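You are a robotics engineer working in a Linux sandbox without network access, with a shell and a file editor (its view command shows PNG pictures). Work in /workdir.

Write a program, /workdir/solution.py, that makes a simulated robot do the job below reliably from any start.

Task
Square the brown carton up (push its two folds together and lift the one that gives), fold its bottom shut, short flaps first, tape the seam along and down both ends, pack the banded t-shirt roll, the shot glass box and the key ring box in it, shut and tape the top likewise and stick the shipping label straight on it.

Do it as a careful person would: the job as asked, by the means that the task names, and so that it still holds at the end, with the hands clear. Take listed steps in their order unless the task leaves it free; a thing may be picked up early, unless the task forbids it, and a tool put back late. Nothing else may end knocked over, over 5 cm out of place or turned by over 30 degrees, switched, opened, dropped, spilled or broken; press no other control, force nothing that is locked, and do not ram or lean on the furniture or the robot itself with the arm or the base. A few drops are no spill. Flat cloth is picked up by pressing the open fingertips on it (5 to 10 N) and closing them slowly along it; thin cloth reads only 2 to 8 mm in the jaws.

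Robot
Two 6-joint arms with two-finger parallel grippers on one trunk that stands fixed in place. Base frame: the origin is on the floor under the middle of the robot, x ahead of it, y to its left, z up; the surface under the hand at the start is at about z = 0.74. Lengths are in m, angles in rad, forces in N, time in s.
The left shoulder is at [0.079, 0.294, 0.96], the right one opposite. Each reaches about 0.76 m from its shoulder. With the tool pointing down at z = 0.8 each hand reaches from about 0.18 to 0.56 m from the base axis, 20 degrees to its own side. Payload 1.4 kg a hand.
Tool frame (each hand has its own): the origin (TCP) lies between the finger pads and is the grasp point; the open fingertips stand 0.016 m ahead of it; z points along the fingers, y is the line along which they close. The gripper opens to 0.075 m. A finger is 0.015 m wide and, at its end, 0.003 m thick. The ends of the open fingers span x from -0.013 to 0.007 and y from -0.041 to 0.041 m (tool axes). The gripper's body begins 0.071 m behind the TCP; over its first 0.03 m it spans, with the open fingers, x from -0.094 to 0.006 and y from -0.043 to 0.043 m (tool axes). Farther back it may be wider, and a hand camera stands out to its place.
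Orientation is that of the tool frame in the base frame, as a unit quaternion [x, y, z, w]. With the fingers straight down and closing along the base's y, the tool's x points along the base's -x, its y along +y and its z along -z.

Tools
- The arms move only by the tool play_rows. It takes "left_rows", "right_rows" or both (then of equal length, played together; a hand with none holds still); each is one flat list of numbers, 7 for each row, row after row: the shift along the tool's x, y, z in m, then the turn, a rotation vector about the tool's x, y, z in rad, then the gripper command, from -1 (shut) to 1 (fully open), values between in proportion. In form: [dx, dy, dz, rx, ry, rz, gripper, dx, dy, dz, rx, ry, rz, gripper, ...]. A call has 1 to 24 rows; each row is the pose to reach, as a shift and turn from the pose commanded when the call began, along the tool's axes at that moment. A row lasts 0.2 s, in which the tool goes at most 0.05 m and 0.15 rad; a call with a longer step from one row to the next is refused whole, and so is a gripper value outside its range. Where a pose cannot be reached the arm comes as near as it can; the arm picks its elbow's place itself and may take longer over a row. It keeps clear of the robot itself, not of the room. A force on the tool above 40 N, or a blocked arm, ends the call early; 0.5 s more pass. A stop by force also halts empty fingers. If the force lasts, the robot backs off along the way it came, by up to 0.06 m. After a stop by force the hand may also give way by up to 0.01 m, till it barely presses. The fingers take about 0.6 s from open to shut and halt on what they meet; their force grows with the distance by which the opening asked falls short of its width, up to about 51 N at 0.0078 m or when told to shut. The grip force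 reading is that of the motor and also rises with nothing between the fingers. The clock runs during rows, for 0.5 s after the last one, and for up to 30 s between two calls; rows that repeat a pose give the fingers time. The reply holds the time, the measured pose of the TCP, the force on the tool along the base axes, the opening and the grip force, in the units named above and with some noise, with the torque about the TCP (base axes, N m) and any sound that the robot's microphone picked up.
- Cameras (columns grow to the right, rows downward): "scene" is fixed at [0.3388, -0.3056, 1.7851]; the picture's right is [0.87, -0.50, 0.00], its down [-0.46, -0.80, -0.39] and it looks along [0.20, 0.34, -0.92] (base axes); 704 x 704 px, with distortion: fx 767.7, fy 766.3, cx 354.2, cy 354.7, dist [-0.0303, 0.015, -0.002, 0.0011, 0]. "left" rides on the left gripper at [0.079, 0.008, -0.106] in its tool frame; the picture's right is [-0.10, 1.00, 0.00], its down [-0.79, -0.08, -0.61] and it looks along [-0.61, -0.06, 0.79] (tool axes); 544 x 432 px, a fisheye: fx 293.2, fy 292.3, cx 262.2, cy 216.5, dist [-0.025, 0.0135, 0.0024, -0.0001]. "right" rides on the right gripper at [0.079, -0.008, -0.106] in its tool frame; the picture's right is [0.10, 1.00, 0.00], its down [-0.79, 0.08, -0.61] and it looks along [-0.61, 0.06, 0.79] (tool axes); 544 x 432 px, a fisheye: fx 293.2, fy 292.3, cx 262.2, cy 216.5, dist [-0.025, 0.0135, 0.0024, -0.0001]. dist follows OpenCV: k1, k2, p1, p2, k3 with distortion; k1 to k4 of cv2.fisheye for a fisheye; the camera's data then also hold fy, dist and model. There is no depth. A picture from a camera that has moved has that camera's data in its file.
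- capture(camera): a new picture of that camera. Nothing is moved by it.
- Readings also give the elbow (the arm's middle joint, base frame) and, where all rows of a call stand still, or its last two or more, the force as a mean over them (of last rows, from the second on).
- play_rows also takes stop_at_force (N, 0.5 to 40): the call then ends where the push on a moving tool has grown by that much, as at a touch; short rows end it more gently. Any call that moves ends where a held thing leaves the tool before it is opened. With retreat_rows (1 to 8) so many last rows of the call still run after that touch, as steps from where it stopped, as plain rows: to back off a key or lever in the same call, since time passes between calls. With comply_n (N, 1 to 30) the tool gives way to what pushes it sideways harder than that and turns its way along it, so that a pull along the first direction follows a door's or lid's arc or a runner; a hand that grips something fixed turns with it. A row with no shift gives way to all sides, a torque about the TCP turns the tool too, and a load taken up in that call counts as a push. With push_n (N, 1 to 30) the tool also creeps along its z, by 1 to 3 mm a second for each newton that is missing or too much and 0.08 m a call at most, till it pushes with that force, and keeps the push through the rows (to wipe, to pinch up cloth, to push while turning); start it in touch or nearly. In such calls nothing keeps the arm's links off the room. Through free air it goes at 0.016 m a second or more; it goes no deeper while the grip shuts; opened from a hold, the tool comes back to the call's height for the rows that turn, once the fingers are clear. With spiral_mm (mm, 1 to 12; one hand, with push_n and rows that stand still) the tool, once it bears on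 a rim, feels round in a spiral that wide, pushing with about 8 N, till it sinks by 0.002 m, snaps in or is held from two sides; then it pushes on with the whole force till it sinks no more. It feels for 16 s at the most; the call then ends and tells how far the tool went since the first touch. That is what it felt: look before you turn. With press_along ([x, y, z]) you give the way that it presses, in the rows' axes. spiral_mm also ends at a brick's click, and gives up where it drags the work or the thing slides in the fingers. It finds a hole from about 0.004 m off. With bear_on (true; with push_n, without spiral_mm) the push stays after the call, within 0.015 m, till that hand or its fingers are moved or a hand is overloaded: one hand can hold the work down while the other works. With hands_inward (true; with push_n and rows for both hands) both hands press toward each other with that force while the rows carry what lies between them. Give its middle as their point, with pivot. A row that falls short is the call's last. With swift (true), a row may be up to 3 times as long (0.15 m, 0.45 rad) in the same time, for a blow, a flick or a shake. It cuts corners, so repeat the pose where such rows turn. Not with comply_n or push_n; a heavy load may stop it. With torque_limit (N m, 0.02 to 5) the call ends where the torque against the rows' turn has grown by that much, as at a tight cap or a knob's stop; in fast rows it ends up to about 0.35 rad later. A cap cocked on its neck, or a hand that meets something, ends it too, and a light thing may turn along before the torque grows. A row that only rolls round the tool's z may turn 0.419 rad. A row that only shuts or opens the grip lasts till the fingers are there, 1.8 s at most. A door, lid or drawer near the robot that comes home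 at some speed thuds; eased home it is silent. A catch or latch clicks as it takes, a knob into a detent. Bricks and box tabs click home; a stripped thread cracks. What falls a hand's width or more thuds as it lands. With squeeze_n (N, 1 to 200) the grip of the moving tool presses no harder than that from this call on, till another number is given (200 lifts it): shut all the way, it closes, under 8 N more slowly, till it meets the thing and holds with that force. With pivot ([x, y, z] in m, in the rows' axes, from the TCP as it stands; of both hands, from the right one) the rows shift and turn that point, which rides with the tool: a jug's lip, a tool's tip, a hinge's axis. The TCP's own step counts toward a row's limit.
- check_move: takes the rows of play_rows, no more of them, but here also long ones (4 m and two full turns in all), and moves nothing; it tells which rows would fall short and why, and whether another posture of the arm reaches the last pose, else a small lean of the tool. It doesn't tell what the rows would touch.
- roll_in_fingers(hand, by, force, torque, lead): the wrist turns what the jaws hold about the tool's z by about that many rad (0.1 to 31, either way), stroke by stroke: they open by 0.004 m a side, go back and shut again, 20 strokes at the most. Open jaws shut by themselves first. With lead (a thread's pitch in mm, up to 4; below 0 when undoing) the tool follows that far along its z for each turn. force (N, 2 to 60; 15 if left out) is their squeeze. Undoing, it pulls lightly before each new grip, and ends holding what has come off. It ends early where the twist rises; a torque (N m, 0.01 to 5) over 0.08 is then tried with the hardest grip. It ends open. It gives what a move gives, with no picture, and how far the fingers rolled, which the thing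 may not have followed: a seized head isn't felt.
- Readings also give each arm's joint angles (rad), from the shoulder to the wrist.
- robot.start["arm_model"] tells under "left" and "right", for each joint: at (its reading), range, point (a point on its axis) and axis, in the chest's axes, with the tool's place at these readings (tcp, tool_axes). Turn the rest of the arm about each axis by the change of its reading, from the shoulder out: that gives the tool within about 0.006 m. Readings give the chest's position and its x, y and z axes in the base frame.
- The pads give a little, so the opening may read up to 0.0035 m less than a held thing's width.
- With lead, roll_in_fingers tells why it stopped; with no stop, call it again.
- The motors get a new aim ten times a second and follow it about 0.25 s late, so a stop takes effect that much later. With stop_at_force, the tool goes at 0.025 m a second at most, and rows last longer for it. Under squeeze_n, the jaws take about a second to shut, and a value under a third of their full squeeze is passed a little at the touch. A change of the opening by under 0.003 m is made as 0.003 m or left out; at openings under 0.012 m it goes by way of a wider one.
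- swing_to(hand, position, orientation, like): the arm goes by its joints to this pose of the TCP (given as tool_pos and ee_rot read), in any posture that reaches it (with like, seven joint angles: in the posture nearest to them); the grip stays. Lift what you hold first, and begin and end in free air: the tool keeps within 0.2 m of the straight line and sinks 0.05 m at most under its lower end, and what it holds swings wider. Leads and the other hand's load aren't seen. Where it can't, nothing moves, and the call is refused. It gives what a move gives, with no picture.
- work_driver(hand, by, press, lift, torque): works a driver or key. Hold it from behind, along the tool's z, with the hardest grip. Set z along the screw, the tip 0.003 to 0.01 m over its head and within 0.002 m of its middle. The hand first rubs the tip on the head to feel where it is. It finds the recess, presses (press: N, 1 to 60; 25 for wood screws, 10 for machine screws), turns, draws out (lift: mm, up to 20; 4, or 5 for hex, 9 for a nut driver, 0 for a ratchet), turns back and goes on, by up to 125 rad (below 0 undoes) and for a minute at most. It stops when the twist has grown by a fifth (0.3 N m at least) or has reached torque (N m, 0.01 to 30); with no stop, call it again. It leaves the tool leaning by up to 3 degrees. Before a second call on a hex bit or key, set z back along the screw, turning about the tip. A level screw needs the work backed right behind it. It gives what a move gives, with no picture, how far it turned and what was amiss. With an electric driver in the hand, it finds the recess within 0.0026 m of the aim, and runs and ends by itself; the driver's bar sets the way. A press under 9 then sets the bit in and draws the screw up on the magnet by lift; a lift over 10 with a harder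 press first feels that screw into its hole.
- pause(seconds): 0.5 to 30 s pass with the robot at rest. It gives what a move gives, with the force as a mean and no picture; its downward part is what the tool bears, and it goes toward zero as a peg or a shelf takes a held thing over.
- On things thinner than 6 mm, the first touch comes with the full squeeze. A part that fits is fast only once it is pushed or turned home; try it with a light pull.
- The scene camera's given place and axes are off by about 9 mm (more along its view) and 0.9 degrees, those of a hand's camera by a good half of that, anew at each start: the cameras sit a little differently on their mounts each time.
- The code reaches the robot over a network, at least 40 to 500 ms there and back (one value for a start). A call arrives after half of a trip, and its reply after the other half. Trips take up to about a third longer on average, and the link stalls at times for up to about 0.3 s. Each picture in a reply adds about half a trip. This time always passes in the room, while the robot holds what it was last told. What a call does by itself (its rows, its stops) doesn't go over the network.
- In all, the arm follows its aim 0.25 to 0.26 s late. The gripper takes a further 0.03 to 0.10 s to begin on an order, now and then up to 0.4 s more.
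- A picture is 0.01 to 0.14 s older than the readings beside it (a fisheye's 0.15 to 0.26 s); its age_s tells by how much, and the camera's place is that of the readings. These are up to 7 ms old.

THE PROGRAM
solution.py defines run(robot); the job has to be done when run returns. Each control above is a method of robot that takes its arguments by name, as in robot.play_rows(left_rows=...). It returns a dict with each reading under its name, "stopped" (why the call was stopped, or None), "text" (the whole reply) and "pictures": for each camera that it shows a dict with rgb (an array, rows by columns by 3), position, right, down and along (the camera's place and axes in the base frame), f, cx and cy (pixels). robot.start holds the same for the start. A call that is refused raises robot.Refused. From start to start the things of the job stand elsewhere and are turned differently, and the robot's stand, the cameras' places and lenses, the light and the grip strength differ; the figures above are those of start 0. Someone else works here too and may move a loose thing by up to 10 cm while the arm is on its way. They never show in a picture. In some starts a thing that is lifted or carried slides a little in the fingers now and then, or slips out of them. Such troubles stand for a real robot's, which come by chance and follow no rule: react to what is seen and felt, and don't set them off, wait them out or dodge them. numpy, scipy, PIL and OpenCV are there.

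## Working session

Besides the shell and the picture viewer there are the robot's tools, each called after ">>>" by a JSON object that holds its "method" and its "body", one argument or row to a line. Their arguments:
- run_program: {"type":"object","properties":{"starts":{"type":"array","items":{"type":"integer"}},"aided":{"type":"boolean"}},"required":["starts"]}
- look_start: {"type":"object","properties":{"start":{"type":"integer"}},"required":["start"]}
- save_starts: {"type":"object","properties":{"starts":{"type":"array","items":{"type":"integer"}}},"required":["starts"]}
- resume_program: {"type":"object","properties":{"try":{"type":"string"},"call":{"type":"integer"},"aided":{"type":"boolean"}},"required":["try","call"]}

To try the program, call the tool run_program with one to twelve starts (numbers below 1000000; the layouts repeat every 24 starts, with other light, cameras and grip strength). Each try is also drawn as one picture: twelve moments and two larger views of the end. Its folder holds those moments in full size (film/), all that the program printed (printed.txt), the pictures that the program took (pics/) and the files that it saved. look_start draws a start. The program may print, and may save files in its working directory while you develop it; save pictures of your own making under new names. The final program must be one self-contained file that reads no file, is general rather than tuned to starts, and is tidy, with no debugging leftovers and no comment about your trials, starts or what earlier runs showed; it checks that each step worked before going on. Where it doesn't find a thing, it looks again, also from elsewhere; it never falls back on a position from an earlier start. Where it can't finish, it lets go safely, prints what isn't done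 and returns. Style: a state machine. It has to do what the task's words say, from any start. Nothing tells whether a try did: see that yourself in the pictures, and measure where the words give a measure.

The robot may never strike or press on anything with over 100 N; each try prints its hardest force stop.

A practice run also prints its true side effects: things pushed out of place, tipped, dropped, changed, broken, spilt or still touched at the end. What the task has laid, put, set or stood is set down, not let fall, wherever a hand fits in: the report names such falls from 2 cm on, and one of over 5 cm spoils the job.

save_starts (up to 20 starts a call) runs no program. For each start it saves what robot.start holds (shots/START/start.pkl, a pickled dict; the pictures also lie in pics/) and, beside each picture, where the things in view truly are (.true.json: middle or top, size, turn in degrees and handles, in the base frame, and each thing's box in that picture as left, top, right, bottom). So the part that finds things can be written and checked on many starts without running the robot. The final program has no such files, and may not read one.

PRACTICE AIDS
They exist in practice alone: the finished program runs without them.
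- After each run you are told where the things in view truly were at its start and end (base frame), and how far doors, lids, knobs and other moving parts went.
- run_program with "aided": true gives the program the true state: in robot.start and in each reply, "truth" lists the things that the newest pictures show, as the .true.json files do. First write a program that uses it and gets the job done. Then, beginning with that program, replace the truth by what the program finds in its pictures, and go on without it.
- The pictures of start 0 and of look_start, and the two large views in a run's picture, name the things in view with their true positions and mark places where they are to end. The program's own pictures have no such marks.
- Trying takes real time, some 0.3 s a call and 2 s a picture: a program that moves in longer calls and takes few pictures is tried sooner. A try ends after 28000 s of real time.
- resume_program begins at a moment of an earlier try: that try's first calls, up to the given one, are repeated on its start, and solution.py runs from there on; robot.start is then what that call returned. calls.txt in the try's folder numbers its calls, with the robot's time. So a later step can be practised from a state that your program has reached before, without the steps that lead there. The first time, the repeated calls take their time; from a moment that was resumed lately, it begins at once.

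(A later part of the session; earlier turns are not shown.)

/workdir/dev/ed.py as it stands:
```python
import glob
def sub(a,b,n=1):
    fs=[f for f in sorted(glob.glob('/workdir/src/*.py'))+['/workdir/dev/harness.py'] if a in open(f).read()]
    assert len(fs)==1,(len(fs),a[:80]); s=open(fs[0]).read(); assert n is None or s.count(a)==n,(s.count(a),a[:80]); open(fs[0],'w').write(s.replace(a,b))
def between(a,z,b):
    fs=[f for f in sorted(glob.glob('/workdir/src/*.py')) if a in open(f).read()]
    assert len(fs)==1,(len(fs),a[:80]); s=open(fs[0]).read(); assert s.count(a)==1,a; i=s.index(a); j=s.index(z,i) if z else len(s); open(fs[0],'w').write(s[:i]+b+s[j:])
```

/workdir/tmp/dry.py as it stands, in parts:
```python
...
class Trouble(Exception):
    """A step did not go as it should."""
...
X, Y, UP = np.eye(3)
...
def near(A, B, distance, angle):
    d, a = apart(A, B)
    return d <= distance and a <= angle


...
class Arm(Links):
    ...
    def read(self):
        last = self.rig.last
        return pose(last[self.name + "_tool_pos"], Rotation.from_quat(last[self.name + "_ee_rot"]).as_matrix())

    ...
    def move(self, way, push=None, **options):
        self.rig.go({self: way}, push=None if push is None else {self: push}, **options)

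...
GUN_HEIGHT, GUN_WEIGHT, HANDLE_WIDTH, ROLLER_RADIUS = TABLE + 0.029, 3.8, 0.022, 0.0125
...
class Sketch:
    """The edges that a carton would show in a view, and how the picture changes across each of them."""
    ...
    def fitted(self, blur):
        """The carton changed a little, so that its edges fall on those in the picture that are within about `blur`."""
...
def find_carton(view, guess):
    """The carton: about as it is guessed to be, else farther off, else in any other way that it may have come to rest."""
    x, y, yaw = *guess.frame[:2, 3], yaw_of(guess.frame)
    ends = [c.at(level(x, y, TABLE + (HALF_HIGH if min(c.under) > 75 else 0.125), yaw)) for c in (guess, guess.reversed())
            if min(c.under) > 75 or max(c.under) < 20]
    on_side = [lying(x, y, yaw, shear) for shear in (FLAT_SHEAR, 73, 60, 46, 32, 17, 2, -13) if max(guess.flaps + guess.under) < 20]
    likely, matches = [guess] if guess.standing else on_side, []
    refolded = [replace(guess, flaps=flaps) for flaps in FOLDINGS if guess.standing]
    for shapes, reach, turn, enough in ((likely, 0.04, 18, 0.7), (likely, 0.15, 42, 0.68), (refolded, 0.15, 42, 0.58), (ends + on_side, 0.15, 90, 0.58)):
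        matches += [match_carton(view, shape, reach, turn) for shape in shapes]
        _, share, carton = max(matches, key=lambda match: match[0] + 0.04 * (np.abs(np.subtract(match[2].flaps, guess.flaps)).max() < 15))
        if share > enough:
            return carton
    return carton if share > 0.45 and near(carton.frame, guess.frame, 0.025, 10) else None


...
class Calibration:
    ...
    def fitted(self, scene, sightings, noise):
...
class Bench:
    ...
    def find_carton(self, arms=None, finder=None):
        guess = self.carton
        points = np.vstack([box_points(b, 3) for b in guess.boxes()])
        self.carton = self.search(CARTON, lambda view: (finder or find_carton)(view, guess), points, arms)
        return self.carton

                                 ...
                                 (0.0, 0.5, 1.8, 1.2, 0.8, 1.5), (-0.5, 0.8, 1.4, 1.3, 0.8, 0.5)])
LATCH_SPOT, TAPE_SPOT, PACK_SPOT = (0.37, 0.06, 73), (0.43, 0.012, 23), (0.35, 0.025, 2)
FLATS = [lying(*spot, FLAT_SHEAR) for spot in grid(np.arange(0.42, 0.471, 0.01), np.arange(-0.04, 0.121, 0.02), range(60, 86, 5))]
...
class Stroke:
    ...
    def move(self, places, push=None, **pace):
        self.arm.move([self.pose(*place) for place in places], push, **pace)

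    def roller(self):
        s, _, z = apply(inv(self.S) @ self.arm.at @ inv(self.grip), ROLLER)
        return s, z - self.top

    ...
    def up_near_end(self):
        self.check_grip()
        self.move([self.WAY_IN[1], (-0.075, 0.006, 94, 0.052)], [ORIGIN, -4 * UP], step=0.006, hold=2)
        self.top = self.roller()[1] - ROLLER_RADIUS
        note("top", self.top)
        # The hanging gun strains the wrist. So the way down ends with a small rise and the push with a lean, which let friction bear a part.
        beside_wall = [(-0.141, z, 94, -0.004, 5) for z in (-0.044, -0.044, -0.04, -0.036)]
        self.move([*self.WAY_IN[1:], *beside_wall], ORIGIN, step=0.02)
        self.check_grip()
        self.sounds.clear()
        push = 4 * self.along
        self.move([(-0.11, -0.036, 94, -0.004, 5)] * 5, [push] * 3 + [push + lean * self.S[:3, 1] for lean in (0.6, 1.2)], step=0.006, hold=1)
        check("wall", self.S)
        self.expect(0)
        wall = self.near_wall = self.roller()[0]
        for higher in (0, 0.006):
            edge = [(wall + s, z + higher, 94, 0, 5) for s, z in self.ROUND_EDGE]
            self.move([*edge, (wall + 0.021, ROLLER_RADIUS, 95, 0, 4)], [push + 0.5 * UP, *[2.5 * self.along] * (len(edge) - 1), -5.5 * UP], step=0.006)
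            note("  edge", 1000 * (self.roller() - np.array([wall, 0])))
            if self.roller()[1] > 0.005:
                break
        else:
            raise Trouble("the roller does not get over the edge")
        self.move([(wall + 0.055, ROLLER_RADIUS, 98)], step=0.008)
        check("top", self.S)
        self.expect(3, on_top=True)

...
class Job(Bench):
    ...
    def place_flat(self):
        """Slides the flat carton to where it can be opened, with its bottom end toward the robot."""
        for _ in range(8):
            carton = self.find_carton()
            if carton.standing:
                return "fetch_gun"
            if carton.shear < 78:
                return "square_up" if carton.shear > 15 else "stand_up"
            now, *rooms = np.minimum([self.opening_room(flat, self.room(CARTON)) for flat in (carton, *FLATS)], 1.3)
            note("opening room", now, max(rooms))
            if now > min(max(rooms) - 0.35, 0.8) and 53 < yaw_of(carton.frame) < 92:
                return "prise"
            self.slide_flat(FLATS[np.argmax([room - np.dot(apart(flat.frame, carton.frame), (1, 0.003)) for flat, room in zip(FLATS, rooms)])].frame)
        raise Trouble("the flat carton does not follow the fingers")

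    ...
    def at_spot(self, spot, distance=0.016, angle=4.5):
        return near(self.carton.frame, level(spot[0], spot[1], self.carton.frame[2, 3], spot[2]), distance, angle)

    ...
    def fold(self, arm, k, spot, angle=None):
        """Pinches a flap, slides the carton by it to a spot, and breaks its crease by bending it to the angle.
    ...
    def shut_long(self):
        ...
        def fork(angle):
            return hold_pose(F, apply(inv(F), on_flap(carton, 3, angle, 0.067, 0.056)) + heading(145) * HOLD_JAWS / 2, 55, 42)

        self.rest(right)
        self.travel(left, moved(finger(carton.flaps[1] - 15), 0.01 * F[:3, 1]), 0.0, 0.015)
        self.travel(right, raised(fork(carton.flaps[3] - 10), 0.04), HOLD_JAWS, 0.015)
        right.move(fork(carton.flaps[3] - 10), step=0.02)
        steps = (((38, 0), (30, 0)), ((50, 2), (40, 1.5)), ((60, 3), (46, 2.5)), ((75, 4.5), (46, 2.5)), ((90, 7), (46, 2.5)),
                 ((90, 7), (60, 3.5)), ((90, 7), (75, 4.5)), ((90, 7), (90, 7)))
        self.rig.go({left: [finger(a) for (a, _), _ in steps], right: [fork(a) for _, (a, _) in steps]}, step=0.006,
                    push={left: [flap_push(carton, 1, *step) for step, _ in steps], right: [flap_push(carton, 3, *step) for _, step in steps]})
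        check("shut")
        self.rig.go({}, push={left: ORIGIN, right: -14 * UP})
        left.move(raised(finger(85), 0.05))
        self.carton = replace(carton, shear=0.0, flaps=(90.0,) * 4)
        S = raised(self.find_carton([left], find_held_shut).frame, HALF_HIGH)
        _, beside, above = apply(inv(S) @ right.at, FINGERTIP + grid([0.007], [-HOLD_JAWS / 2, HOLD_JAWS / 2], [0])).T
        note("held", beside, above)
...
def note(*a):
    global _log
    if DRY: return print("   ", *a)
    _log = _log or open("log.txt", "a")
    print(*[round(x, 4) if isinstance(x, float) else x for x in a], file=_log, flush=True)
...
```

```bash
cd /workdir; cat src/2_arms.py
```

```text
# -------------------------------------------------------------------------------------------------------------- arms

UPPER_ARM, FOREARM, FOREARM_BEND, WRIST = 0.264, np.hypot(0.245, 0.06), np.arctan2(0.06, 0.245), 0.074
WRIST_IN_TOOL = np.array([-0.044, 0.0, -0.1663])
FINGERTIP, CAMERA_IN_TOOL = np.array([0.0, 0.0, 0.016]), np.array([0.079, 0.0, -0.106])
DOWN = axes_zx(-UP, -X)
WIDE_OPEN = 0.075
JOINT_LOW = np.array([-2.583, -1.536, 0.035, -1.536, 0.035, -2.059])
JOINT_HIGH = np.array([3.019, 2.059, 3.054, 1.536, 3.107, 2.059])
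JOINT_STIFFNESS = np.array([80.0, 80.0, 80.0, 10.0, 10.0, 10.0])
GUARDED_BALLS = np.array([[-0.044, 0, -0.125, 0.071], [-0.044, 0, -0.085, 0.042], [0.085, 0, -0.11, 0.032], [0, 0, 0, 0.035]])
GUARDED_ELBOW = 0.035
STAND = [box(pose(), [-0.3, -0.8, 0.5], [0.16, 0.8, 0.84]), box(pose(), [-0.3, -0.2, 0.5], [0.06, 0.2, 1.5]),
         box(pose(), [0, 0.24, 0.8], [0.098, 0.36, 1.0]), box(pose(), [0, -0.36, 0.8], [0.098, -0.24, 1.0])]
CLUTTER_TOP, TABLE_EDGE = TABLE + 0.075, 0.2
MAP_CORNER, MAP_CELL, MAP_SHAPE = np.array([0.1, -0.75]), 0.005, (160, 300)
NO_BALLS = np.zeros((0, 4))


def tip(place, axes, point=FINGERTIP):
    """The tool pose that has the given axes and puts a point of the tool, by default the shut fingertips, at a place."""
    return pose(np.asarray(place, float) - axes @ point, axes)


def hand_balls(opening):
    """The gripper as balls (x, y, z, radius) in the tool's frame."""
    w = opening / 2
    finger = np.array([[-0.003, w + 0.002, 0.006, 0.010], [-0.008, w + 0.004, -0.015, 0.014], [-0.028, w + 0.004, -0.018, 0.012],
                       [-0.012, w + 0.007, -0.045, 0.018], [-0.047, w + 0.007, -0.047, 0.018],
                       [-0.018, w + 0.007, -0.078, 0.024], [-0.070, w + 0.007, -0.078, 0.024]])
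    body = [[-0.044, 0, -0.088, 0.042], [-0.044, 0, -0.125, 0.055], [0.035, 0, -0.118, 0.018], [0.085, 0, -0.11, 0.03]]
    return np.vstack([finger, finger * [1, -1, 1, 1], body])


class Links:
    """An arm's geometry. The offsets are what its joints truly stand beyond their readings; the shift moves its base."""

    def __init__(self, side, offsets=np.zeros(6), shift=ORIGIN):
        self.side, self.offsets, self.base = side, offsets, np.array([0.06, 0.3 * side, 0.96]) + shift

    def forward(self, q):
        """The tool's poses and the places of shoulder, elbow, knuckle and wrist, for rows of joint readings."""
        s, q = self.side, q + self.offsets
        azimuth, pitch = -s * q[..., 0:1], q[..., 1:4].sum(-1, keepdims=True) - np.pi / 2
        yaw, roll = s * (q[..., 4:5] - np.pi / 2), -s * q[..., 5:6]
        out = np.concatenate([np.cos(azimuth), np.sin(azimuth), 0 * azimuth], -1)

        def leaning(angle):
            return np.sin(angle) * out + np.cos(angle) * UP

        shoulder = self.base + 0.02 * out
        elbow = shoulder + UPPER_ARM * leaning(q[..., 1:2])
        knuckle = elbow + FOREARM * leaning(q[..., 1:2] + q[..., 2:3] - FOREARM_BEND)
        wrist = knuckle + WRIST * leaning(pitch + np.pi / 2)
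        z = np.cos(yaw) * leaning(pitch + np.pi / 2) + np.sin(yaw) * np.cross(UP, out)
        x = -np.cos(roll) * leaning(pitch) - np.sin(roll) * np.cross(z, leaning(pitch))
        T = np.zeros(q.shape[:-1] + (4, 4))
        T[..., :3, :3] = np.stack([x, np.cross(z, x), z], -1)
        T[..., :3, 3] = wrist - T[..., :3, :3] @ WRIST_IN_TOOL
        T[..., 3, 3] = 1
        return T, (shoulder, elbow, knuckle, wrist)

    def solve(self, T):
        """The joint readings for tool poses, and the room left to the nearest limit (rad; below 0 when out of reach)."""
        s, T = self.side, np.asarray(T)
        x, z = T[..., :3, 0], T[..., :3, 2]
        wrist = T[..., :3, 3] + T[..., :3, :3] @ WRIST_IN_TOOL - self.base
        azimuth = np.arctan2(wrist[..., 1], wrist[..., 0])
        out = np.stack([np.cos(azimuth), np.sin(azimuth), 0 * azimuth], -1)
        yaw = np.arcsin(np.clip((z * np.cross(UP, out)).sum(-1), -1, 1))
        pitch = (np.arctan2(-z[..., 2], (z * out).sum(-1)) + 1.6) % (2 * np.pi) - 1.6
        under = -np.sin(pitch)[..., None] * out - np.cos(pitch)[..., None] * UP
        r, h = (wrist * out).sum(-1) - 0.02 - WRIST * np.cos(pitch), wrist[..., 2] + WRIST * np.sin(pitch)
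        far = np.hypot(r, h)
        bend = np.arccos(np.clip((far ** 2 - UPPER_ARM ** 2 - FOREARM ** 2) / (2 * UPPER_ARM * FOREARM), -1, 1))
        lift = np.arctan2(r, h) - np.arctan2(FOREARM * np.sin(bend), UPPER_ARM + FOREARM * np.cos(bend))
        elbow = bend + FOREARM_BEND
        roll = np.arctan2((np.cross(under, x) * z).sum(-1), (under * x).sum(-1))
        q = np.stack([-s * azimuth, lift, elbow, pitch - lift - elbow + np.pi / 2, np.pi / 2 + s * yaw, -s * roll], -1) - self.offsets
        return q, np.minimum(np.minimum(q - JOINT_LOW, JOINT_HIGH - q).min(-1), 12 * (UPPER_ARM + FOREARM - far))

    def true_pose(self, read):
        """Where the tool is when the robot reads it at a pose."""
        return self.forward(Links(self.side).solve(read)[0])[0]

    def balls(self, q, tool):
        """The centres and radii of the balls that stand for the arm: six up to the knuckle, knuckle, wrist, then the tool's."""
        T, (shoulder, elbow, knuckle, wrist) = self.forward(q)
        links = [(shoulder + elbow) / 2] + [elbow + t * (knuckle - elbow) for t in (0, 0.2, 0.4, 0.6, 0.8, 1)] + [wrist]
        held = tool[:, :3] @ np.swapaxes(T[..., :3, :3], -1, -2) + T[..., None, :3, 3]
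        return np.concatenate([np.stack(links, -2), held], -2), np.array([0.05, 0.05, 0.04, 0.04, 0.04, 0.04, 0.06, 0.06, *tool[:, 3]])

    def reach(self, T):
        """The least room to the joints' limits (rad), to the robot's stand and from the camera to the table (0.1 for each cm)."""
        q, room = self.solve(T)
        centres = Links(self.side).balls(q, GUARDED_BALLS)[0][..., 6:, :]
        radii = np.array([0.04, 0.04, *GUARDED_BALLS[:, 3]])
        clear = [(box_distance(centres, b) - radii).min(-1) for b in STAND] + [centres[..., 4, 2] - radii[4] - TABLE]
        return np.minimum(room, 10 * np.min(clear, axis=0))

    def bearing(self, place):
        return float(np.degrees(np.arctan2(place[1] - self.base[1], place[0] - self.base[0])))


@dataclass
class Room:
    """What an arm has to keep clear of: boxes, a map of the distances to the clutter on the table, and the other arm."""
    boxes: list
    clutter: np.ndarray
    other_arm: tuple = None

    def distances(self, points):
        """The distances of points from the clutter and from each box."""
        cell = np.clip(np.round((points[..., :2] - MAP_CORNER) / MAP_CELL).astype(int), 0, np.array(MAP_SHAPE) - 1)
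        clutter = np.hypot(self.clutter[cell[..., 0], cell[..., 1]], np.maximum(points[..., 2] - CLUTTER_TOP, 0))
        return np.stack([clutter] + [box_distance(points, b) for b in self.boxes], -1)

    def clearances(self, arm, q, tool):
        """The least distances of an arm from the table (first), the stand, the things and the other arm."""
        centres, radii = arm.balls(q, tool)
        lower, sizes = centres[..., 4:, :], radii[4:]
        least = [(lower[..., 2] - sizes).min(-1) - TABLE] + [(box_distance(lower[..., 2:, :], b) - sizes[2:]).min(-1) for b in STAND]
        least += list(np.moveaxis((self.distances(lower) - sizes[:, None]).min(-2), -1, 0))
        if self.other_arm is not None:
            others, other_radii = self.other_arm
            square = (centres ** 2).sum(-1)[..., None] + (others ** 2).sum(-1) - 2 * centres @ others.T
            least.append((np.sqrt(np.maximum(square, 0)) - radii[:, None] - other_radii).min((-1, -2)))
        return np.stack(least, -1)


def ease(arm, poses, room, tool):
    """The room that an arm has at the worst of its poses: to its limits (rad), or to the things (0.1 at a touch, 0.15 for each cm)."""
    clear = room.clearances(arm, arm.solve(poses)[0], tool)[..., 1 + len(STAND):].min((-1, -2))
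    return np.minimum(arm.reach(poses).min(-1), 0.1 + 15 * clear)


def choose(arm, poses_for, options, room, tool, cost=lambda *option: 0.0):
    """The option whose poses are easiest, less its cost."""
    options = list(options)
    poses = np.array([poses_for(*option) for option in options])
    in_reach = arm.reach(poses).min(-1)
    score = np.minimum(ease(arm, poses, room, tool), 0.35) + 5 * np.minimum(in_reach - 0.05, 0)
    best = int(np.argmax(score - [cost(*option) for option in options]))
    if in_reach[best] < 0:
        raise Trouble(f"the {arm.name} hand cannot reach")
    return options[best]


def find_way(arm, start, goal, tool, room, margin):
    """Rows of joint angles that lead from start to goal round the obstacles, and how far they cut into the margin."""
    ends = arm.solve([start, goal])[0]
    tight = np.minimum(room.clearances(arm, ends, tool), margin)
    end_balls = arm.balls(ends, tool)[0]
    t = np.linspace(0, 1, 12, endpoint=False)[:, None]

    def lay(vias):
        knots = [np.broadcast_to(ends[0], vias[:, 0].shape), *np.swapaxes(vias, 0, 1), np.broadcast_to(ends[1], vias[:, 0].shape)]
        return np.concatenate([a[:, None] + t * (b - a)[:, None] for a, b in zip(knots, knots[1:])] + [knots[-1][:, None]], 1)

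    def judge(vias):
        q = lay(vias)
        centres = arm.balls(q, tool)[0]
        away = [np.linalg.norm(centres - balls, axis=-1).max(-1)[..., None] for balls in end_balls]
        wanted = np.minimum(margin, np.minimum(*[clear + 0.12 * d for clear, d in zip(tight, away)]))
        cut = np.maximum(wanted - room.clearances(arm, q, tool), 0).max(-1)
        outward = np.stack([np.cos(q[..., 0]), -arm.side * np.sin(q[..., 0])], -1)
        cut = np.maximum(cut, 0.07 - ((centres[..., 7, :2] - arm.base[:2]) * outward).sum(-1))
        steps = np.linalg.norm(np.diff(centres, axis=1), axis=-1).max(-1)
        carried_high = 3 * (arm.load.weight > 0) * centres[..., -1, 2].max(1)
        return steps.sum(1) + 2 * (steps ** 2).sum(1) + carried_high + 60 * cut.max(1) + 10 * cut.sum(1), cut.max(1)

    def limited(vias):
        return np.clip(vias, np.maximum(JOINT_LOW + 0.06, [-9, -9, 0.55, -9, -9, -9]), JOINT_HIGH - 0.06)

    seeds = [[ends[0] + k / 4 * (ends[1] - ends[0]) for k in (1, 2, 3)]]
    for back, height in ((0.0, 0.05), (0.0, 0.12), (0.05, 0.03), (0.06, 0.1)):
        first, last = arm.solve([raised(backed(T, back), height) for T in (start, goal)])[0]
        seeds += [limited(np.array([first, (first + last) / 2 - [0, lift, 0, -lift, 0, 0], last])) for lift in (0, 0.3)]
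    seeds, dice, found = np.array(seeds), np.random.default_rng(0), []
    costs, cuts = judge(seeds)
    for i in np.argsort(costs)[:3]:
        best, cost, cut = seeds[i], costs[i], cuts[i]
        for rounds in range(35):
            if cut < 0.002 and (i == 0 or rounds > 10):
                break
            noise = dice.choice([0.03, 0.08, 0.2, 0.5], (32, 1, 1)) * (dice.normal(size=(32, 1, 6)) + dice.normal(size=(32, 3, 6)))
            tries = limited(best + noise * (dice.random((32, 3, 1)) < 0.6))
            new_costs, new_cuts = judge(tries)
            k = int(np.argmin(new_costs))
            if new_costs[k] < cost:
                best, cost, cut = tries[k], new_costs[k], new_cuts[k]
        found.append((cut, best))
        if cut < 0.3 * margin:
            break
    cut, best = min(found, key=lambda way: way[0])
    return lay(best[None])[0], cut


def thinned(poses, step=0.04, turn=7.5):
    """The same way in as few rows as the limits of a row allow."""
    fine = [poses[0]]
    for A, B in zip(poses, poses[1:]):
        d, a = apart(A, B)
        n = int(5 * max(d / step, a / turn)) + 1
        fine += [blend(A, B, (i + 1) / n) for i in range(n)]
    rows = [fine[0]]
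    for T, following in zip(fine[1:], fine[2:]):
        if not near(rows[-1], following, step, turn):
            rows.append(T)
    return rows[1:] + [fine[-1]]


Load = namedtuple("Load", "balls weight middle point", defaults=(NO_BALLS, 0.0, FINGERTIP, FINGERTIP))
Load.__doc__ = "What a hand holds, in the tool's frame: its shape, weight, centre of mass and the point that does the pushing."


class Arm(Links):
    """An arm that is moved by true tool poses in the base frame, with its give under loads and pushes allowed for."""

    def __init__(self, rig, name, side):
        super().__init__(side)
        self.rig, self.name, self.other, self.load, self.held = rig, name, None, Load(), None
        self.jaws, self.sent, self.goal, self.push = self.opening, self.read, self.at, ORIGIN

    def take_aim(self):
        """Gives the arm its aim as a pose rather than a step, since a stopped call leaves it unknown."""
        try:
            self.rig.last = self.rig.robot.swing_to(hand=self.name, position=self.sent[:3, 3].tolist(), like=list(self.rig.last[self.name + "_joint angles"]),
                                                    orientation=Rotation.from_matrix(self.sent[:3, :3]).as_quat().tolist())
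        except self.rig.robot.Refused:
            self.sent, self.goal, self.push = self.read, self.at, ORIGIN

    def adopt(self, links):
        self.offsets, self.base = links.offsets, links.base
        self.goal = self.true_pose(self.sent)

    @property
    def read(self):
        last = self.rig.last
        return pose(last[self.name + "_tool_pos"], Rotation.from_quat(last[self.name + "_ee_rot"]).as_matrix())

    @property
    def at(self):
        return self.true_pose(self.read)

    @property
    def opening(self):
        return self.rig.last[self.name + "_finger_gap"]

    @property
    def pinching(self):
        """Whether the shut jaws have card between them, and are not prised open by it."""
        return 0.0012 < self.opening < 0.014

    @property
    def miss(self):
        return apart(self.at, self.goal)[0]

    @property
    def tool(self):
        return np.vstack([hand_balls(max(self.opening, self.jaws)), self.load.balls])

    def shape(self, T=None):
        return self.balls(self.solve(self.at if T is None else T)[0], self.tool)

    def aim(self, T, push):
        """The pose to ask for so that the tool is at T while it bears its load and exerts the push."""
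        q, load = self.solve(T)[0], self.load
        nearby = self.forward(q + np.vstack([np.zeros(6), 1e-5 * np.eye(6)]))[0]
        work = (nearby @ [*load.middle, 1])[:, 2] * load.weight + (nearby @ [*load.point, 1])[:, :3] @ push
        return Links(self.side).forward(q + (work[1:] - work[0]) / 1e-5 / JOINT_STIFFNESS)[0]

    def move(self, way, push=None, **options):
        self.rig.go({self: way}, push=None if push is None else {self: push}, **options)

    def grip(self, width, squeeze=200):
        """Sets the jaws and returns the opening that they come to. A springy thing may halt the call; it is then repeated."""
        goal, self.jaws = self.goal, width
        try:
            self.move(goal, hold=4, squeeze_n=squeeze)
        except Trouble:
            self.move(goal, hold=3, squeeze_n=squeeze)
        return self.opening

    def settle(self, goal, rounds=1):
        """Takes out what friction and load have left between the tool and a place."""
        for _ in range(rounds):
            miss = goal[:3, 3] - self.at[:3, 3]
            if np.linalg.norm(miss) > 0.0015:
                self.move(moved(self.goal, np.clip(miss, -0.015, 0.015)), step=0.006)

    def travel(self, goal, room, width=None, margin=0.02):
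        """Sets the jaws and goes to a pose through free air."""
        if self.reach(goal) < -0.02:
            raise Trouble(f"the {self.name} hand cannot reach")
        if width is not None and width != self.jaws:
            self.jaws = width
            self.move(self.goal, ORIGIN)
        centres, radii = self.other.shape()
        radii[1:4] += GUARDED_ELBOW
        q, cut = find_way(self, self.goal, goal, self.tool, replace(room, other_arm=(centres, radii)), margin)
        if cut > 0.8 * margin:
            raise Trouble(f"the {self.name} arm finds no free way")
        self.push = ORIGIN
        self.rig.play({self: thinned([self.goal, *self.forward(q[1:-1])[0], goal]) + [goal]})


class Rig:
    """The link to the robot, which plays the moves of one arm or of both."""

    def __init__(self, robot):
        self.robot, self.last, self.sounds = robot, robot.start, []
        self.arms = left, right = Arm(self, "left", 1.0), Arm(self, "right", -1.0)
        left.other, right.other = right, left

    def play(self, paths, pushes=None, **options):
        """Plays equally long lists of poses, one for each arm that moves."""
        count = len(next(iter(paths.values())))
        pushes = pushes or {arm: [arm.push] * count for arm in paths}
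        table, before = [], {arm: arm.sent for arm in paths}
        for k in range(count):
            aims = {arm: arm.aim(paths[arm][k], pushes[arm][k]) for arm in paths}
            n = int(max(max(d / 0.049, a / 8.45) for d, a in (apart(before[arm], aims[arm]) for arm in paths))) + 1
            table += [{arm: blend(before[arm], aims[arm], (i + 1) / n) for arm in paths} for i in range(n)]
            before = aims
        for part in np.array_split(np.arange(len(table)), -(-len(table) // 24)):
            rows = {}
            for arm in paths:
                grip = np.clip(2 * arm.jaws / WIDE_OPEN - 1, -1, 1)
                steps = [inv(arm.sent) @ table[k][arm] for k in part]
                rows[arm.name + "_rows"] = [round(float(v), 6) for D in steps
                                            for v in (*D[:3, 3], *Rotation.from_matrix(D[:3, :3]).as_rotvec(), grip)]
            try:
                self.last = self.robot.play_rows(**rows, **options)
            except self.robot.Refused as refusal:
                raise Trouble(f"a move was refused: {refusal}") from None
            self.sounds += re.findall(r"\w+", " ".join(re.findall(r"heard: (.*)", self.last["text"])))
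            for arm in paths:
                arm.sent, arm.goal, arm.push = table[part[-1]][arm], paths[arm][-1], pushes[arm][-1]
            if trouble := self.last["stopped"] or ("out of reach" in self.last["text"] and "a pose was out of reach"):
                for arm in paths:
                    arm.sent, arm.goal, arm.push = arm.aim(arm.at, ORIGIN), arm.at, ORIGIN
                for arm in self.arms:
                    arm.take_aim()
                raise Trouble(trouble)

    def go(self, ways, step=0.04, turn=8.0, hold=0, push=None, **options):
        """Moves arms together through their poses, by at most `step` and `turn` a row, and adds `hold` rows at rest.

        `push` gives for an arm the force to exert at each of its poses, or one force for all; it stays until changed."""
        push = push or {}
        ways = {arm: np.reshape(ways.get(arm, arm.goal), (-1, 4, 4)) for arm in self.arms if arm in ways or arm in push}
        legs = max(len(way) for way in ways.values())
        ways = {arm: [arm.goal, *way, *[way[-1]] * (legs - len(way))] for arm, way in ways.items()}
        forces = {arm: [arm.push, *np.broadcast_to(push.get(arm, arm.push), (legs, 3))] for arm in ways}
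        paths, pushes = {arm: [] for arm in ways}, {arm: [] for arm in ways}
        for k in range(legs):
            gaps = [apart(way[k], way[k + 1]) for way in ways.values()]
            change = max(np.linalg.norm(f[k + 1] - f[k]) for f in forces.values())
            n = max(1, int(np.ceil(max(change / 3, *(max(d / step, a / turn) for d, a in gaps)) - 1e-6)))
            shares = [(i + 1) / n for i in range(n)] + [1.0] * (hold if k == legs - 1 else 0)
            for arm, way in ways.items():
                paths[arm] += [blend(way[k], way[k + 1], t) for t in shares]
                pushes[arm] += [forces[arm][k] + t * (forces[arm][k + 1] - forces[arm][k]) for t in shares]
        self.play(paths, pushes, **options)

    def picture(self, camera):
        return self.robot.capture(camera=camera)["pictures"][camera]
```

```bash
cd /workdir; rm -rf tmp/src_116; cp -r src tmp/src_116; cat > tmp/e.py <<'EOF'
exec(open('/workdir/dev/ed.py').read())
sub("(0.43, 0.012, 23)", "(0.425, 0.008, 26.5)")
sub('''        for higher in (0, 0.006):
            edge = [(wall + s, z + higher, 94, 0, 5) for s, z in self.ROUND_EDGE]
            self.move([*edge, (wall + 0.021, ROLLER_RADIUS, 95, 0, 4)], [push + 0.5 * UP, *[2.5 * self.along] * (len(edge) - 1), -5.5 * UP], step=0.006)
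            note("  edge", 1000 * (self.roller() - np.array([wall, 0])))
            if self.roller()[1] > 0.005:
                break
        else:
            raise Trouble("the roller does not get over the edge")
        self.move([(wall + 0.055, ROLLER_RADIUS, 98)], step=0.008)
''', '''        edge = [(wall + s, z, 94, 0, 5) for s, z in self.ROUND_EDGE]
        self.move(edge, [push + 0.5 * UP, *[2.5 * self.along] * (len(edge) - 1)], step=0.006)
        for _ in range(5):
            note("  edge", 1000 * (self.roller() - np.array([wall, 0])))
            if self.roller()[0] > wall + 0.012:
                break
            self.top += 0.004
            self.move(edge[-2:], step=0.006)
        else:
            raise Trouble("the roller does not get over the edge")
        self.move([(wall + 0.021, ROLLER_RADIUS, 95, 0, 4), (wall + 0.055, ROLLER_RADIUS, 98)], -5.5 * UP, step=0.007)
''')
sub('''        self.find_carton()
        if not self.at_spot(TAPE_SPOT):
            self.fold(self.right, 3, TAPE_SPOT)
''', '''        stuck_down = min(self.find_carton().flaps) > 80
        if not stuck_down and not self.at_spot(TAPE_SPOT):
            self.fold(self.right, 3, TAPE_SPOT)
''')
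sub('''                 ((90, 7), (60, 3.5)), ((90, 7), (75, 4.5)), ((90, 7), (90, 7)))
''', '''                 ((90, 7), (60, 3.5)), ((90, 7), (75, 4.5)), ((90, 7), (90, 7)))[-1 if stuck_down else 0:]
''')
sub('''    return carton if share > 0.45 and near(carton.frame, guess.frame, 0.025, 10) else None
''', '''    if share > 0.45 and near(carton.frame, guess.frame, 0.025, 10):
        return Sketch(view, replace(carton, flaps=guess.flaps)).fitted(0.003)
    return None
''')
EOF
python3 tmp/e.py; grep -n "edge\|TROUBLE" runs/116_start113/log.txt runs/116_start119/log.txt; ls runs/116_start113 | grep ck_ | tr '\n' ' '; grep -n "TROUBLE" runs/116_start111/log.txt runs/116_start247/log.txt;  ls runs/116_start111 | grep ck_ | tr '\n' ' '
```

```text
runs/116_start113/log.txt:41:ledge 0.0012 [np.float64(-3.544739149163867e-05), np.float64(0.0005229934114348023)] [-0.122  0.11   0.001]
runs/116_start113/log.txt:95:  edge [28.066 13.145]
runs/116_start113/log.txt:107:far edge 0.23
runs/116_start113/log.txt:183:  edge [ -3.665 -43.832]
runs/116_start113/log.txt:185:  edge [27.79  18.724]
runs/116_start113/log.txt:189:** TROUBLE tape #470 the tape does not take hold ['tape:2082', 'up_near_end:1558', 'expect:1531']
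runs/116_start113/log.txt:209:  edge [25.8   10.242]
runs/116_start113/log.txt:221:far edge 0.23
runs/116_start119/log.txt:39:ledge 0.0017 [np.float64(-0.0015001513024455182), np.float64(0.00031494096953821327)] [-0.121  0.108  0.   ]
runs/116_start119/log.txt:103:  edge [27.669 11.567]
runs/116_start119/log.txt:115:far edge 0.225
runs/116_start119/log.txt:193:  edge [ -3.063 -42.686]
runs/116_start119/log.txt:195:  edge [20.83  20.167]
runs/116_start119/log.txt:199:** TROUBLE tape #528 the tape does not take hold ['tape:2082', 'up_near_end:1558', 'expect:1531']
runs/116_start119/log.txt:221:  edge [25.744 11.978]
runs/116_start119/log.txt:233:far edge 0.23
ck_0000_calibrate.pkl ck_0056_survey.pkl ck_0065_park.pkl ck_0066_park.pkl ck_0078_park.pkl ck_0090_park.pkl ck_0090_place_flat.pkl ck_0113_prise.pkl ck_0129_square_up.pkl ck_0139_stand_up.pkl ck_0151_fetch_gun.pkl ck_0166_close.pkl ck_0168_fold_short.pkl ck_0200_latch.pkl ck_0222_shut_long.pkl ck_0254_tape.pkl ck_0300_turn_over.pkl ck_0315_pack.pkl ck_0330_pack.pkl ck_0332_pack.pkl ck_0346_pack.pkl ck_0348_pack.pkl ck_0362_pack.pkl ck_0364_close.pkl ck_0364_pack.pkl ck_0366_fold_short.pkl ck_0398_latch.pkl ck_0420_shut_long.pkl ck_0452_tape.pkl ck_0481_close.pkl ck_0483_shut_long.pkl ck_0498_tape.pkl ck_0544_return_gun.pkl ck_0575_label.pkl ck_0597_wipe.pkl ck_0608_inspect.pkl runs/116_start111/log.txt:110:** TROUBLE tape #296 the tape does not take hold ['tape:2088', 'down_far_end:1580', 'expect:1531']
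runs/116_start111/log.txt:149:** TROUBLE tape #356 the tape does not take hold ['tape:2088', 'down_far_end:1580', 'expect:1531']
runs/116_start111/log.txt:189:** TROUBLE tape #419 the tape does not take hold ['tape:2088', 'down_far_end:1580', 'expect:1531']
runs/116_start111/log.txt:226:** TROUBLE tape #484 the tape does not take hold ['tape:2088', 'down_far_end:1580', 'expect:1531']
runs/116_start247/log.txt:41:** TROUBLE park #117 a pose was out of reach ['park:1704', 'set_down:1357', 'move:413']
runs/116_start247/log.txt:98:** TROUBLE fold_short #284 a short flap has sprung back ['fold_short:1986']
runs/116_start247/log.txt:106:** TROUBLE fold_short #299 the flap is not in the jaws ['fold_short:1969', 'fold:1947']
ck_0000_calibrate.pkl ck_0056_survey.pkl ck_0066_park.pkl ck_0078_park.pkl ck_0090_park.pkl ck_0102_park.pkl ck_0102_place_flat.pkl ck_0115_prise.pkl ck_0132_square_up.pkl ck_0142_stand_up.pkl ck_0154_fetch_gun.pkl ck_0172_close.pkl ck_0174_fold_short.pkl ck_0206_latch.pkl ck_0228_shut_long.pkl ck_0261_tape.pkl ck_0307_close.pkl ck_0309_shut_long.pkl ck_0324_tape.pkl ck_0366_close.pkl ck_0368_shut_long.pkl ck_0383_tape.pkl ck_0431_close.pkl ck_0433_shut_long.pkl ck_0448_tape.pkl 
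```

```bash
cd /workdir; dev/build 116:113:452 "STOP_AT='return_gun'" MAX_TROUBLES=2
```

```text
resume 116_start113 call 452 ck_0452_tape.pkl
```

>>> {"method": "resume_program", "body": {
  "try": "116_start113",
  "call": 452,
  "aided": true
}}

```text
start 113: the program ran to its end; ended at 1035 s after 94 calls; force stops 0; side effects: none; picture: runs/117_start113/film.png
truly, at the start (base frame, m): banded t-shirt roll middle [0.424, 0.263, 0.76], turned 152.0 degrees; brown carton inside top [0.435, 0.057, 0.818], turned -132.0 degrees; shot glass box middle [0.54, -0.283, 0.762], turned -83.0 degrees; key ring box middle [0.415, -0.288, 0.753], turned 166.0 degrees; shipping label middle [0.656, -0.201, 0.815], turned -120.0 degrees; brown carton back wall middle [0.369, -0.085, 0.751], turned to 178.0 degrees (shut 90.0, open 0.0); brown carton right bottom flap middle [0.285, -0.051, 0.744], turned to -0.0 degrees (shut 90.0, open 0.0); brown carton front bottom flap middle [0.402, 0.086, 0.742], turned to 0.0 degrees (shut 90.0, open 0.0); brown carton back bottom flap middle [0.303, -0.025, 0.751], turned to 0.0 degrees (shut 90.0, open 0.0); brown carton left bottom flap middle [0.425, 0.106, 0.748], turned to 0.0 degrees (shut 90.0, open 0.0); brown carton back top flap middle [0.435, -0.144, 0.751], turned to 0.0 degrees (shut 90.0, open 0.0); brown carton left wall middle [0.489, 0.05, 0.748], turned to 2.0 degrees (shut 90.0, open 0.0); brown carton left top flap middle [0.552, -0.007, 0.748], turned to 0.0 degrees (shut 90.0, open 0.0); brown carton front top flap middle [0.535, -0.032, 0.742], turned to 0.0 degrees (shut 90.0, open 0.0); silicone wrap middle [0.472, -0.415, 0.772], turned -90.0 degrees; folded printed t-shirt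 middle [0.388, 0.466, 0.792], turned -90.0 degrees
truly, at the end (base frame, m): brown carton middle [0.401, 0.083, 0.792], turned 25.0 degrees; shipping label middle [0.656, -0.201, 0.815], turned -120.0 degrees; red tape gun middle [0.577, 0.33, 0.769], turned 70.0 degrees; brown carton right wall middle [0.531, 0.058, 0.792], turned to 89.6 degrees (shut 90.0, open 0.0); brown carton right top flap middle [0.496, 0.042, 0.839], turned to 90.0 degrees (shut 90.0, open 0.0); folded printed t-shirt middle [0.388, 0.466, 0.792], turned -90.0 degrees; folded printed t-shirt middle [0.394, 0.46, 0.771], turned -89.0 degrees; folded printed t-shirt middle [0.397, 0.464, 0.75], turned -91.0 degrees; brown carton front top flap middle [0.417, 0.048, 0.843], turned to 90.3 degrees (shut 90.0, open 0.0); silicone wrap middle [0.472, -0.415, 0.772], turned -90.0 degrees; brown carton back top flap middle [0.451, -0.021, 0.843], turned to 90.3 degrees (shut 90.0, open 0.0); brown carton left top flap middle [0.372, -0.015, 0.839], turned to 90.0 degrees (shut 90.0, open 0.0); brown carton left wall middle [0.337, -0.032, 0.792], turned to 89.6 degrees (shut 90.0, open 0.0); silicone wrap middle [0.472, -0.498, 0.772], turned -90.0 degrees; brown carton back wall middle [0.467, -0.056, 0.792], turned to 90.4 degrees (shut 90.0, open 0.0); silicone wrap middle [0.555, -0.415, 0.772], turned -90.0 degrees
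truly, parts that move: brown carton back wall turns from 90 (shut) to 0 (open) degrees: 178 at the start, 45 to 178 on the way, 90.4 at the end; brown carton right bottom flap turns from 90 (shut) to 0 (open) degrees: -0 at the start, -1.4 to 91.6 on the way, 89.7 at the end; brown carton front bottom flap turns from 90 (shut) to 0 (open) degrees: 0 at the start, -8.3 to 90.3 on the way, 90 at the end; brown carton back bottom flap turns from 90 (shut) to 0 (open) degrees: 0 at the start, -12.4 to 90.3 on the way, 90 at the end; brown carton left bottom flap turns from 90 (shut) to 0 (open) degrees: 0 at the start, -0.1 to 94.1 on the way, 89.7 at the end; brown carton back top flap turns from 90 (shut) to 0 (open) degrees: 0 at the start, -1.2 to 90.3 on the way, 90.3 at the end; brown carton left wall turns from 90 (shut) to 0 (open) degrees: 2 at the start, 2 to 135 on the way, 89.6 at the end; brown carton left top flap turns from 90 (shut) to 0 (open) degrees: 0 at the start, 0 to 92.2 on the way, 90 at the end
tape: stopped in row 5 (left hand): the arm was blocked; the commanded pose is now the measured one
```

```bash
cd /workdir; cat runs/117_start113/log.txt; sed -n 176,192p runs/116_start113/log.txt; grep -n " l " runs/117_start113/moves.txt | head -24
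```

```text
== tape #452 t=874
  #455 left still_there tape gun 0.88 [ 6.  -0.8  0.5]
  #460 gun_grip: roller off [ 2.6 -1.3 -7.2]
top -0.0015
  #463 gun_grip: roller off [ 8.2 -0.2 -4.9]
   >> #464 heard: rip
  check wall #465 c [0.431 0.016 0.792] yaw 24.5 up 1.00 shear -0 flaps [90. 90. 90. 90.] true roller [-118.    8.  -54.]
roller [-112.28  -46.71] 1
   >> #466 heard: snap, rip
  edge [0.614 2.895]
  edge [1.489 4.399]
   >> #468 heard: rip
  edge [32.476 19.246]
   >> #469 heard: rip
  check top #470 c [0.431 0.016 0.792] yaw 24.5 up 1.00 shear -0 flaps [90. 90. 90. 90.] true roller [-67.   3.  13.]
roller [-64.607   9.729] 4
   >> #471 stopped in row 5 (left hand): the arm was blocked; the commanded pose is now the measured one
** TROUBLE tape #473 stopped in row 5 (left hand): the arm was blocked; the commanded pose is now the measured one ['tape:2094', 'withdraw:1598', 'move:413']
   >> #480 heard: snap
== close #484 t=931
  #485 scene find_carton c [0.43  0.014 0.793] yaw 24.3 up 1.00 shear -0 flaps [90. 90. 90. 90.] | off [-1.5 -1.2  0.7] -0.3 shear 0 flaps [ 0. -0.  0. -0.] (1.0s)
  #486 scene find_carton c [0.43  0.014 0.793] yaw 24.3 up 1.00 shear -0 flaps [90. 90. 90. 90.] | off [-1.5 -1.1  0.7] -0.3 shear 0 flaps [ 0. -0.  0. -0.] (1.0s)
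== shut_long #486 t=931
  #488 scene find_thing tape gun [0.558 0.25  0.769] yaw 68.4 (0.5s)
  #489 scene find_carton c [0.43  0.014 0.793] yaw 24.3 up 1.00 shear -0 flaps [90. 90. 90. 90.] | off [-1.2 -1.   1. ] -0.2 shear 0 flaps [ 0. -0.  0. -0.] (1.1s)
  check shut #496 c [0.434 0.013 0.792] yaw 25.0 up 1.00 shear -0 flaps [90. 90. 90. 90.] 
  #500 scene find_held_shut c [0.432 0.012 0.793] yaw 24.6 up 1.00 shear 0 flaps [90. 90. 90. 90.] | off [-2.2 -1.6  0.6] -0.4 shear 1 flaps [ 0. -0.  0. -0.] (0.0s)
held [-0.024  0.017] [-0.008 -0.007]
== tape #500 t=956
  #503 left still_there tape gun 0.89 [ 6.6 -0.9  0.5]
  #508 gun_grip: roller off [ 1.4 -0.5 -3.2]
top -0.0019
  #511 gun_grip: roller off [ 1.7 -0.4 -1. ]
   >> #512 heard: rip
  check wall #513 c [0.434 0.013 0.792] yaw 25.0 up 1.00 shear -0 flaps [90. 90. 90. 90.] true roller [-120.    5.  -47.]
roller [-111.346  -44.632] 1
   >> #514 heard: rip
  edge [32.892 17.988]
   >> #515 heard: rip, rip
  check top #516 c [0.434 0.013 0.792] yaw 25.0 up 1.00 shear -0 flaps [90. 90. 90. 90.] true roller [-66.  -2.  12.]
roller [-62.714  12.019] 4
  #519 gun_grip: roller off [ 1.5 -0.  -1.6]
   >> #520 heard: rip, rip
   >> #521 heard: rip, rip
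  check mid #522 c [0.434 0.013 0.792] yaw 25.1 up 1.00 shear -0 flaps [90. 90. 90. 90.] true roller [53.  1. 11.]
roller [56.987  9.324] 8
  #525 gun_grip: roller off [ 1.  -0.1 -2.9]
   >> #526 heard: rip
   >> #527 heard: rip
   >> #530 heard: rip
far edge 0.23
   >> #534 heard: rip
   >> #536 heard: rip
  check down #537 c [0.434 0.013 0.792] yaw 25.1 up 1.00 shear -0 flaps [90. 90. 90. 90.] true roller [121.  -1. -49.]
roller [118.333 -48.531] 13
sounds Counter({'rip': 13})
   >> #540 heard: snap
  #546 scene find_carton c [0.433 0.012 0.793] yaw 24.9 up 1.00 shear -0 flaps [90. 90. 90. 90.] | off [-1.  -1.2  0.7] -0.1 shear 0 flaps [ 0. -0.  0. -0.] (0.1s)
taped 1.0
== END return_gun #546 t=1034
  #460 gun_grip: roller off [ 1.5 -1.3 -8.2]
top -0.0023
  #463 gun_grip: roller off [ 7.2 -0.5 -6. ]
   >> #464 heard: rip
  check wall #465 c [0.431 0.015 0.792] yaw 24.5 up 1.00 shear -0 flaps [90. 90. 90. 90.] true roller [-122.   10.  -58.]
roller [-112.053  -47.895] 1
   >> #466 heard: snap, rip, rip, snap
  edge [ -3.665 -43.832]
   >> #467 heard: rip
  edge [27.79  18.724]
   >> #468 heard: rip
  check top #469 c [0.431 0.015 0.792] yaw 24.5 up 1.00 shear -0 flaps [90. 90. 90. 90.] true roller [-65.  -2.  13.]
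roller [-62.737  18.138] 5
** TROUBLE tape #470 the tape does not take hold ['tape:2082', 'up_near_end:1558', 'expect:1531']
   >> #477 heard: snap
== close #481 t=931
  #482 scene find_carton c [0.43  0.014 0.793] yaw 24.3 up 1.00 shear -1 flaps [90. 88. 90. 89.] | off [-1.  -1.1  0.8] -0.3 shear -0 flaps [-0. -3. -0. -1.] (1.1s)
1:#453 tape 2082 l 1 at [316 301 997] F [-2  0 -1] q [ 0.   -0.24  0.    1.94  1.07  1.57 -0.04] gap 0.0598 miss 2
2:#454 tape 2082 l 17 at [575 282 832] F [-6  2 -2] q [ 0.13  0.94  0.    1.01  1.1   1.57 -1.84] gap 0.0598 miss 2
3:#456 tape 2082 l 4 at [576 281 768] F [ 7 -1  0] q [ 0.13  1.03  0.    1.11  0.92  1.57 -1.84] gap 0.0598 miss 4
4:#457 tape 2082 l 5 at [576 281 768] F [0 1 1] q [ 0.13  1.03  0.    1.11  0.92  1.57 -1.84] gap 0.0217 miss 3
5:#458 tape 2082 l 3 at [577 281 822] F [14 -2 -4] q [ 0.13  0.96  0.    1.01  1.08  1.57 -1.84] gap 0.0217 miss 4
6:#459 tape 2084 l 18 at [ 344   96 1079] F [ 2  0 -4] q [ 0.26 -0.52  0.    2.58 -0.54  0.69  0.04] gap 0.0217 miss 3 STRAIN [  0 -19 -16 -75  -7  14] 45
7:#461 tape 2086 l 23 at [ 298   11 1043] F [0 1 1] q [ 0.75 -0.46  0.    2.73 -0.79  1.18 -0.1 ] gap 0.0217 miss 5
8:#462 tape 2086 l 13 at [255 -50 987] F [ 0 -1 -7] q [ 1.09 -0.05  0.    2.83 -1.36  1.52 -0.1 ] gap 0.0217 miss 7 STRAIN [  2 -34 -28 -78  -1   5] 68
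9:#464 tape 2086 l 11 at [282 -40 992] F [-6 -2  0] q [ 0.96 -0.1   0.    2.77 -1.21  1.39 -0.09] gap 0.0217 miss 10 STRAIN [-23 -28 -27 -89  67 -95] 67
10:#466 tape 2086 l 17 at [ 286  -35 1043] F [-4 -1 -5] q [ 0.92 -0.31  0.    2.66 -0.88  1.34 -0.07] gap 0.0217 miss 14 STRAIN [ -22  -30  -38 -109   47  -82] 78
11:#467 tape 2086 l 2 at [ 286  -36 1048] F [-3 -1 -5] q [ 0.92 -0.32  0.    2.65 -0.87  1.33 -0.07] gap 0.0217 miss 12 STRAIN [ -22  -31  -39 -103   49  -80] 77
12:#468 tape 2086 l 2 at [ 301  -30 1063] F [-1 -1 -5] q [ 0.91 -0.33  0.    2.62 -0.87  1.37 -0.14] gap 0.0217 miss 10 STRAIN [ -8 -28 -30 -81   8 -10] 67
13:#469 tape 2086 l 7 at [ 320  -39 1054] F [-2  2  1] q [ 0.84 -0.25  0.    2.51 -0.74  1.25 -0.17] gap 0.0217 miss 5
14:#471 tape 2094 l 5 at [ 317  -35 1057] F [ 0  0 -2] q [ 0.84 -0.3   0.    2.41 -0.47  1.25 -0.18] gap 0.0217 miss 37 STRAIN [  -1  -40  -47 -162    1    6] 98
15:#474 tape None l 1 at [ 317  -35 1057] F [-1  1 -4] q [ 0.84 -0.3   0.    2.41 -0.48  1.25 -0.18] gap 0.0217 miss 0 STRAIN [ -1 -16 -21 -82  -6   0] 59
16:#475 tape None l 3 at [ 316  -15 1082] F [ 0 -1 -7] q [ 0.79 -0.39  0.    2.36 -0.32  1.22 -0.19] gap 0.0217 miss 5 STRAIN [ -8 -19 -35 -72 -16   1] 62
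21:#480 tape None l 18 at [575 280 815] F [-2  0 -4] q [ 0.13  0.96  0.    1.03  1.06  1.56 -1.84] gap 0.0217 miss 2
22:#481 tape None l 4 at [575 279 771] F [-2  0 -3] q [ 0.13  1.02  0.    1.1   0.93  1.56 -1.84] gap 0.0217 miss 4
23:#482 tape None l 2 at [574 278 767] F [ 8 -1  2] q [ 0.13  1.03  0.    1.11  0.92  1.56 -1.84] gap 0.0217 miss 6
24:#483 tape None l 5 at [574 279 765] F [0 0 1] q [ 0.13  1.03  0.    1.12  0.92  1.56 -1.84] gap 0.0598 miss 4
25:#484 tape None l 2 at [573 280 825] F [-9  2 -3] q [ 0.13  0.95  0.    1.02  1.1   1.56 -1.84] gap 0.0598 miss 6
26:#487 shut_long 2046 l 17 at [316 303 997] F [1 0 0] q [-0.   -0.23  0.    1.93  1.07  1.57 -0.04] gap 0.0598 miss 1
27:#490 shut_long 2061 l 1 at [317 303 997] F [1 0 0] q [ 0.   -0.23  0.    1.94  1.07  1.57 -0.04] gap 0.0 miss 1
28:#491 shut_long 2061 l 12 at [360  27 877] F [0 0 1] q [ 0.86  0.1   0.    2.33 -0.14  1.66 -0.5 ] gap 0.0 miss 3
```

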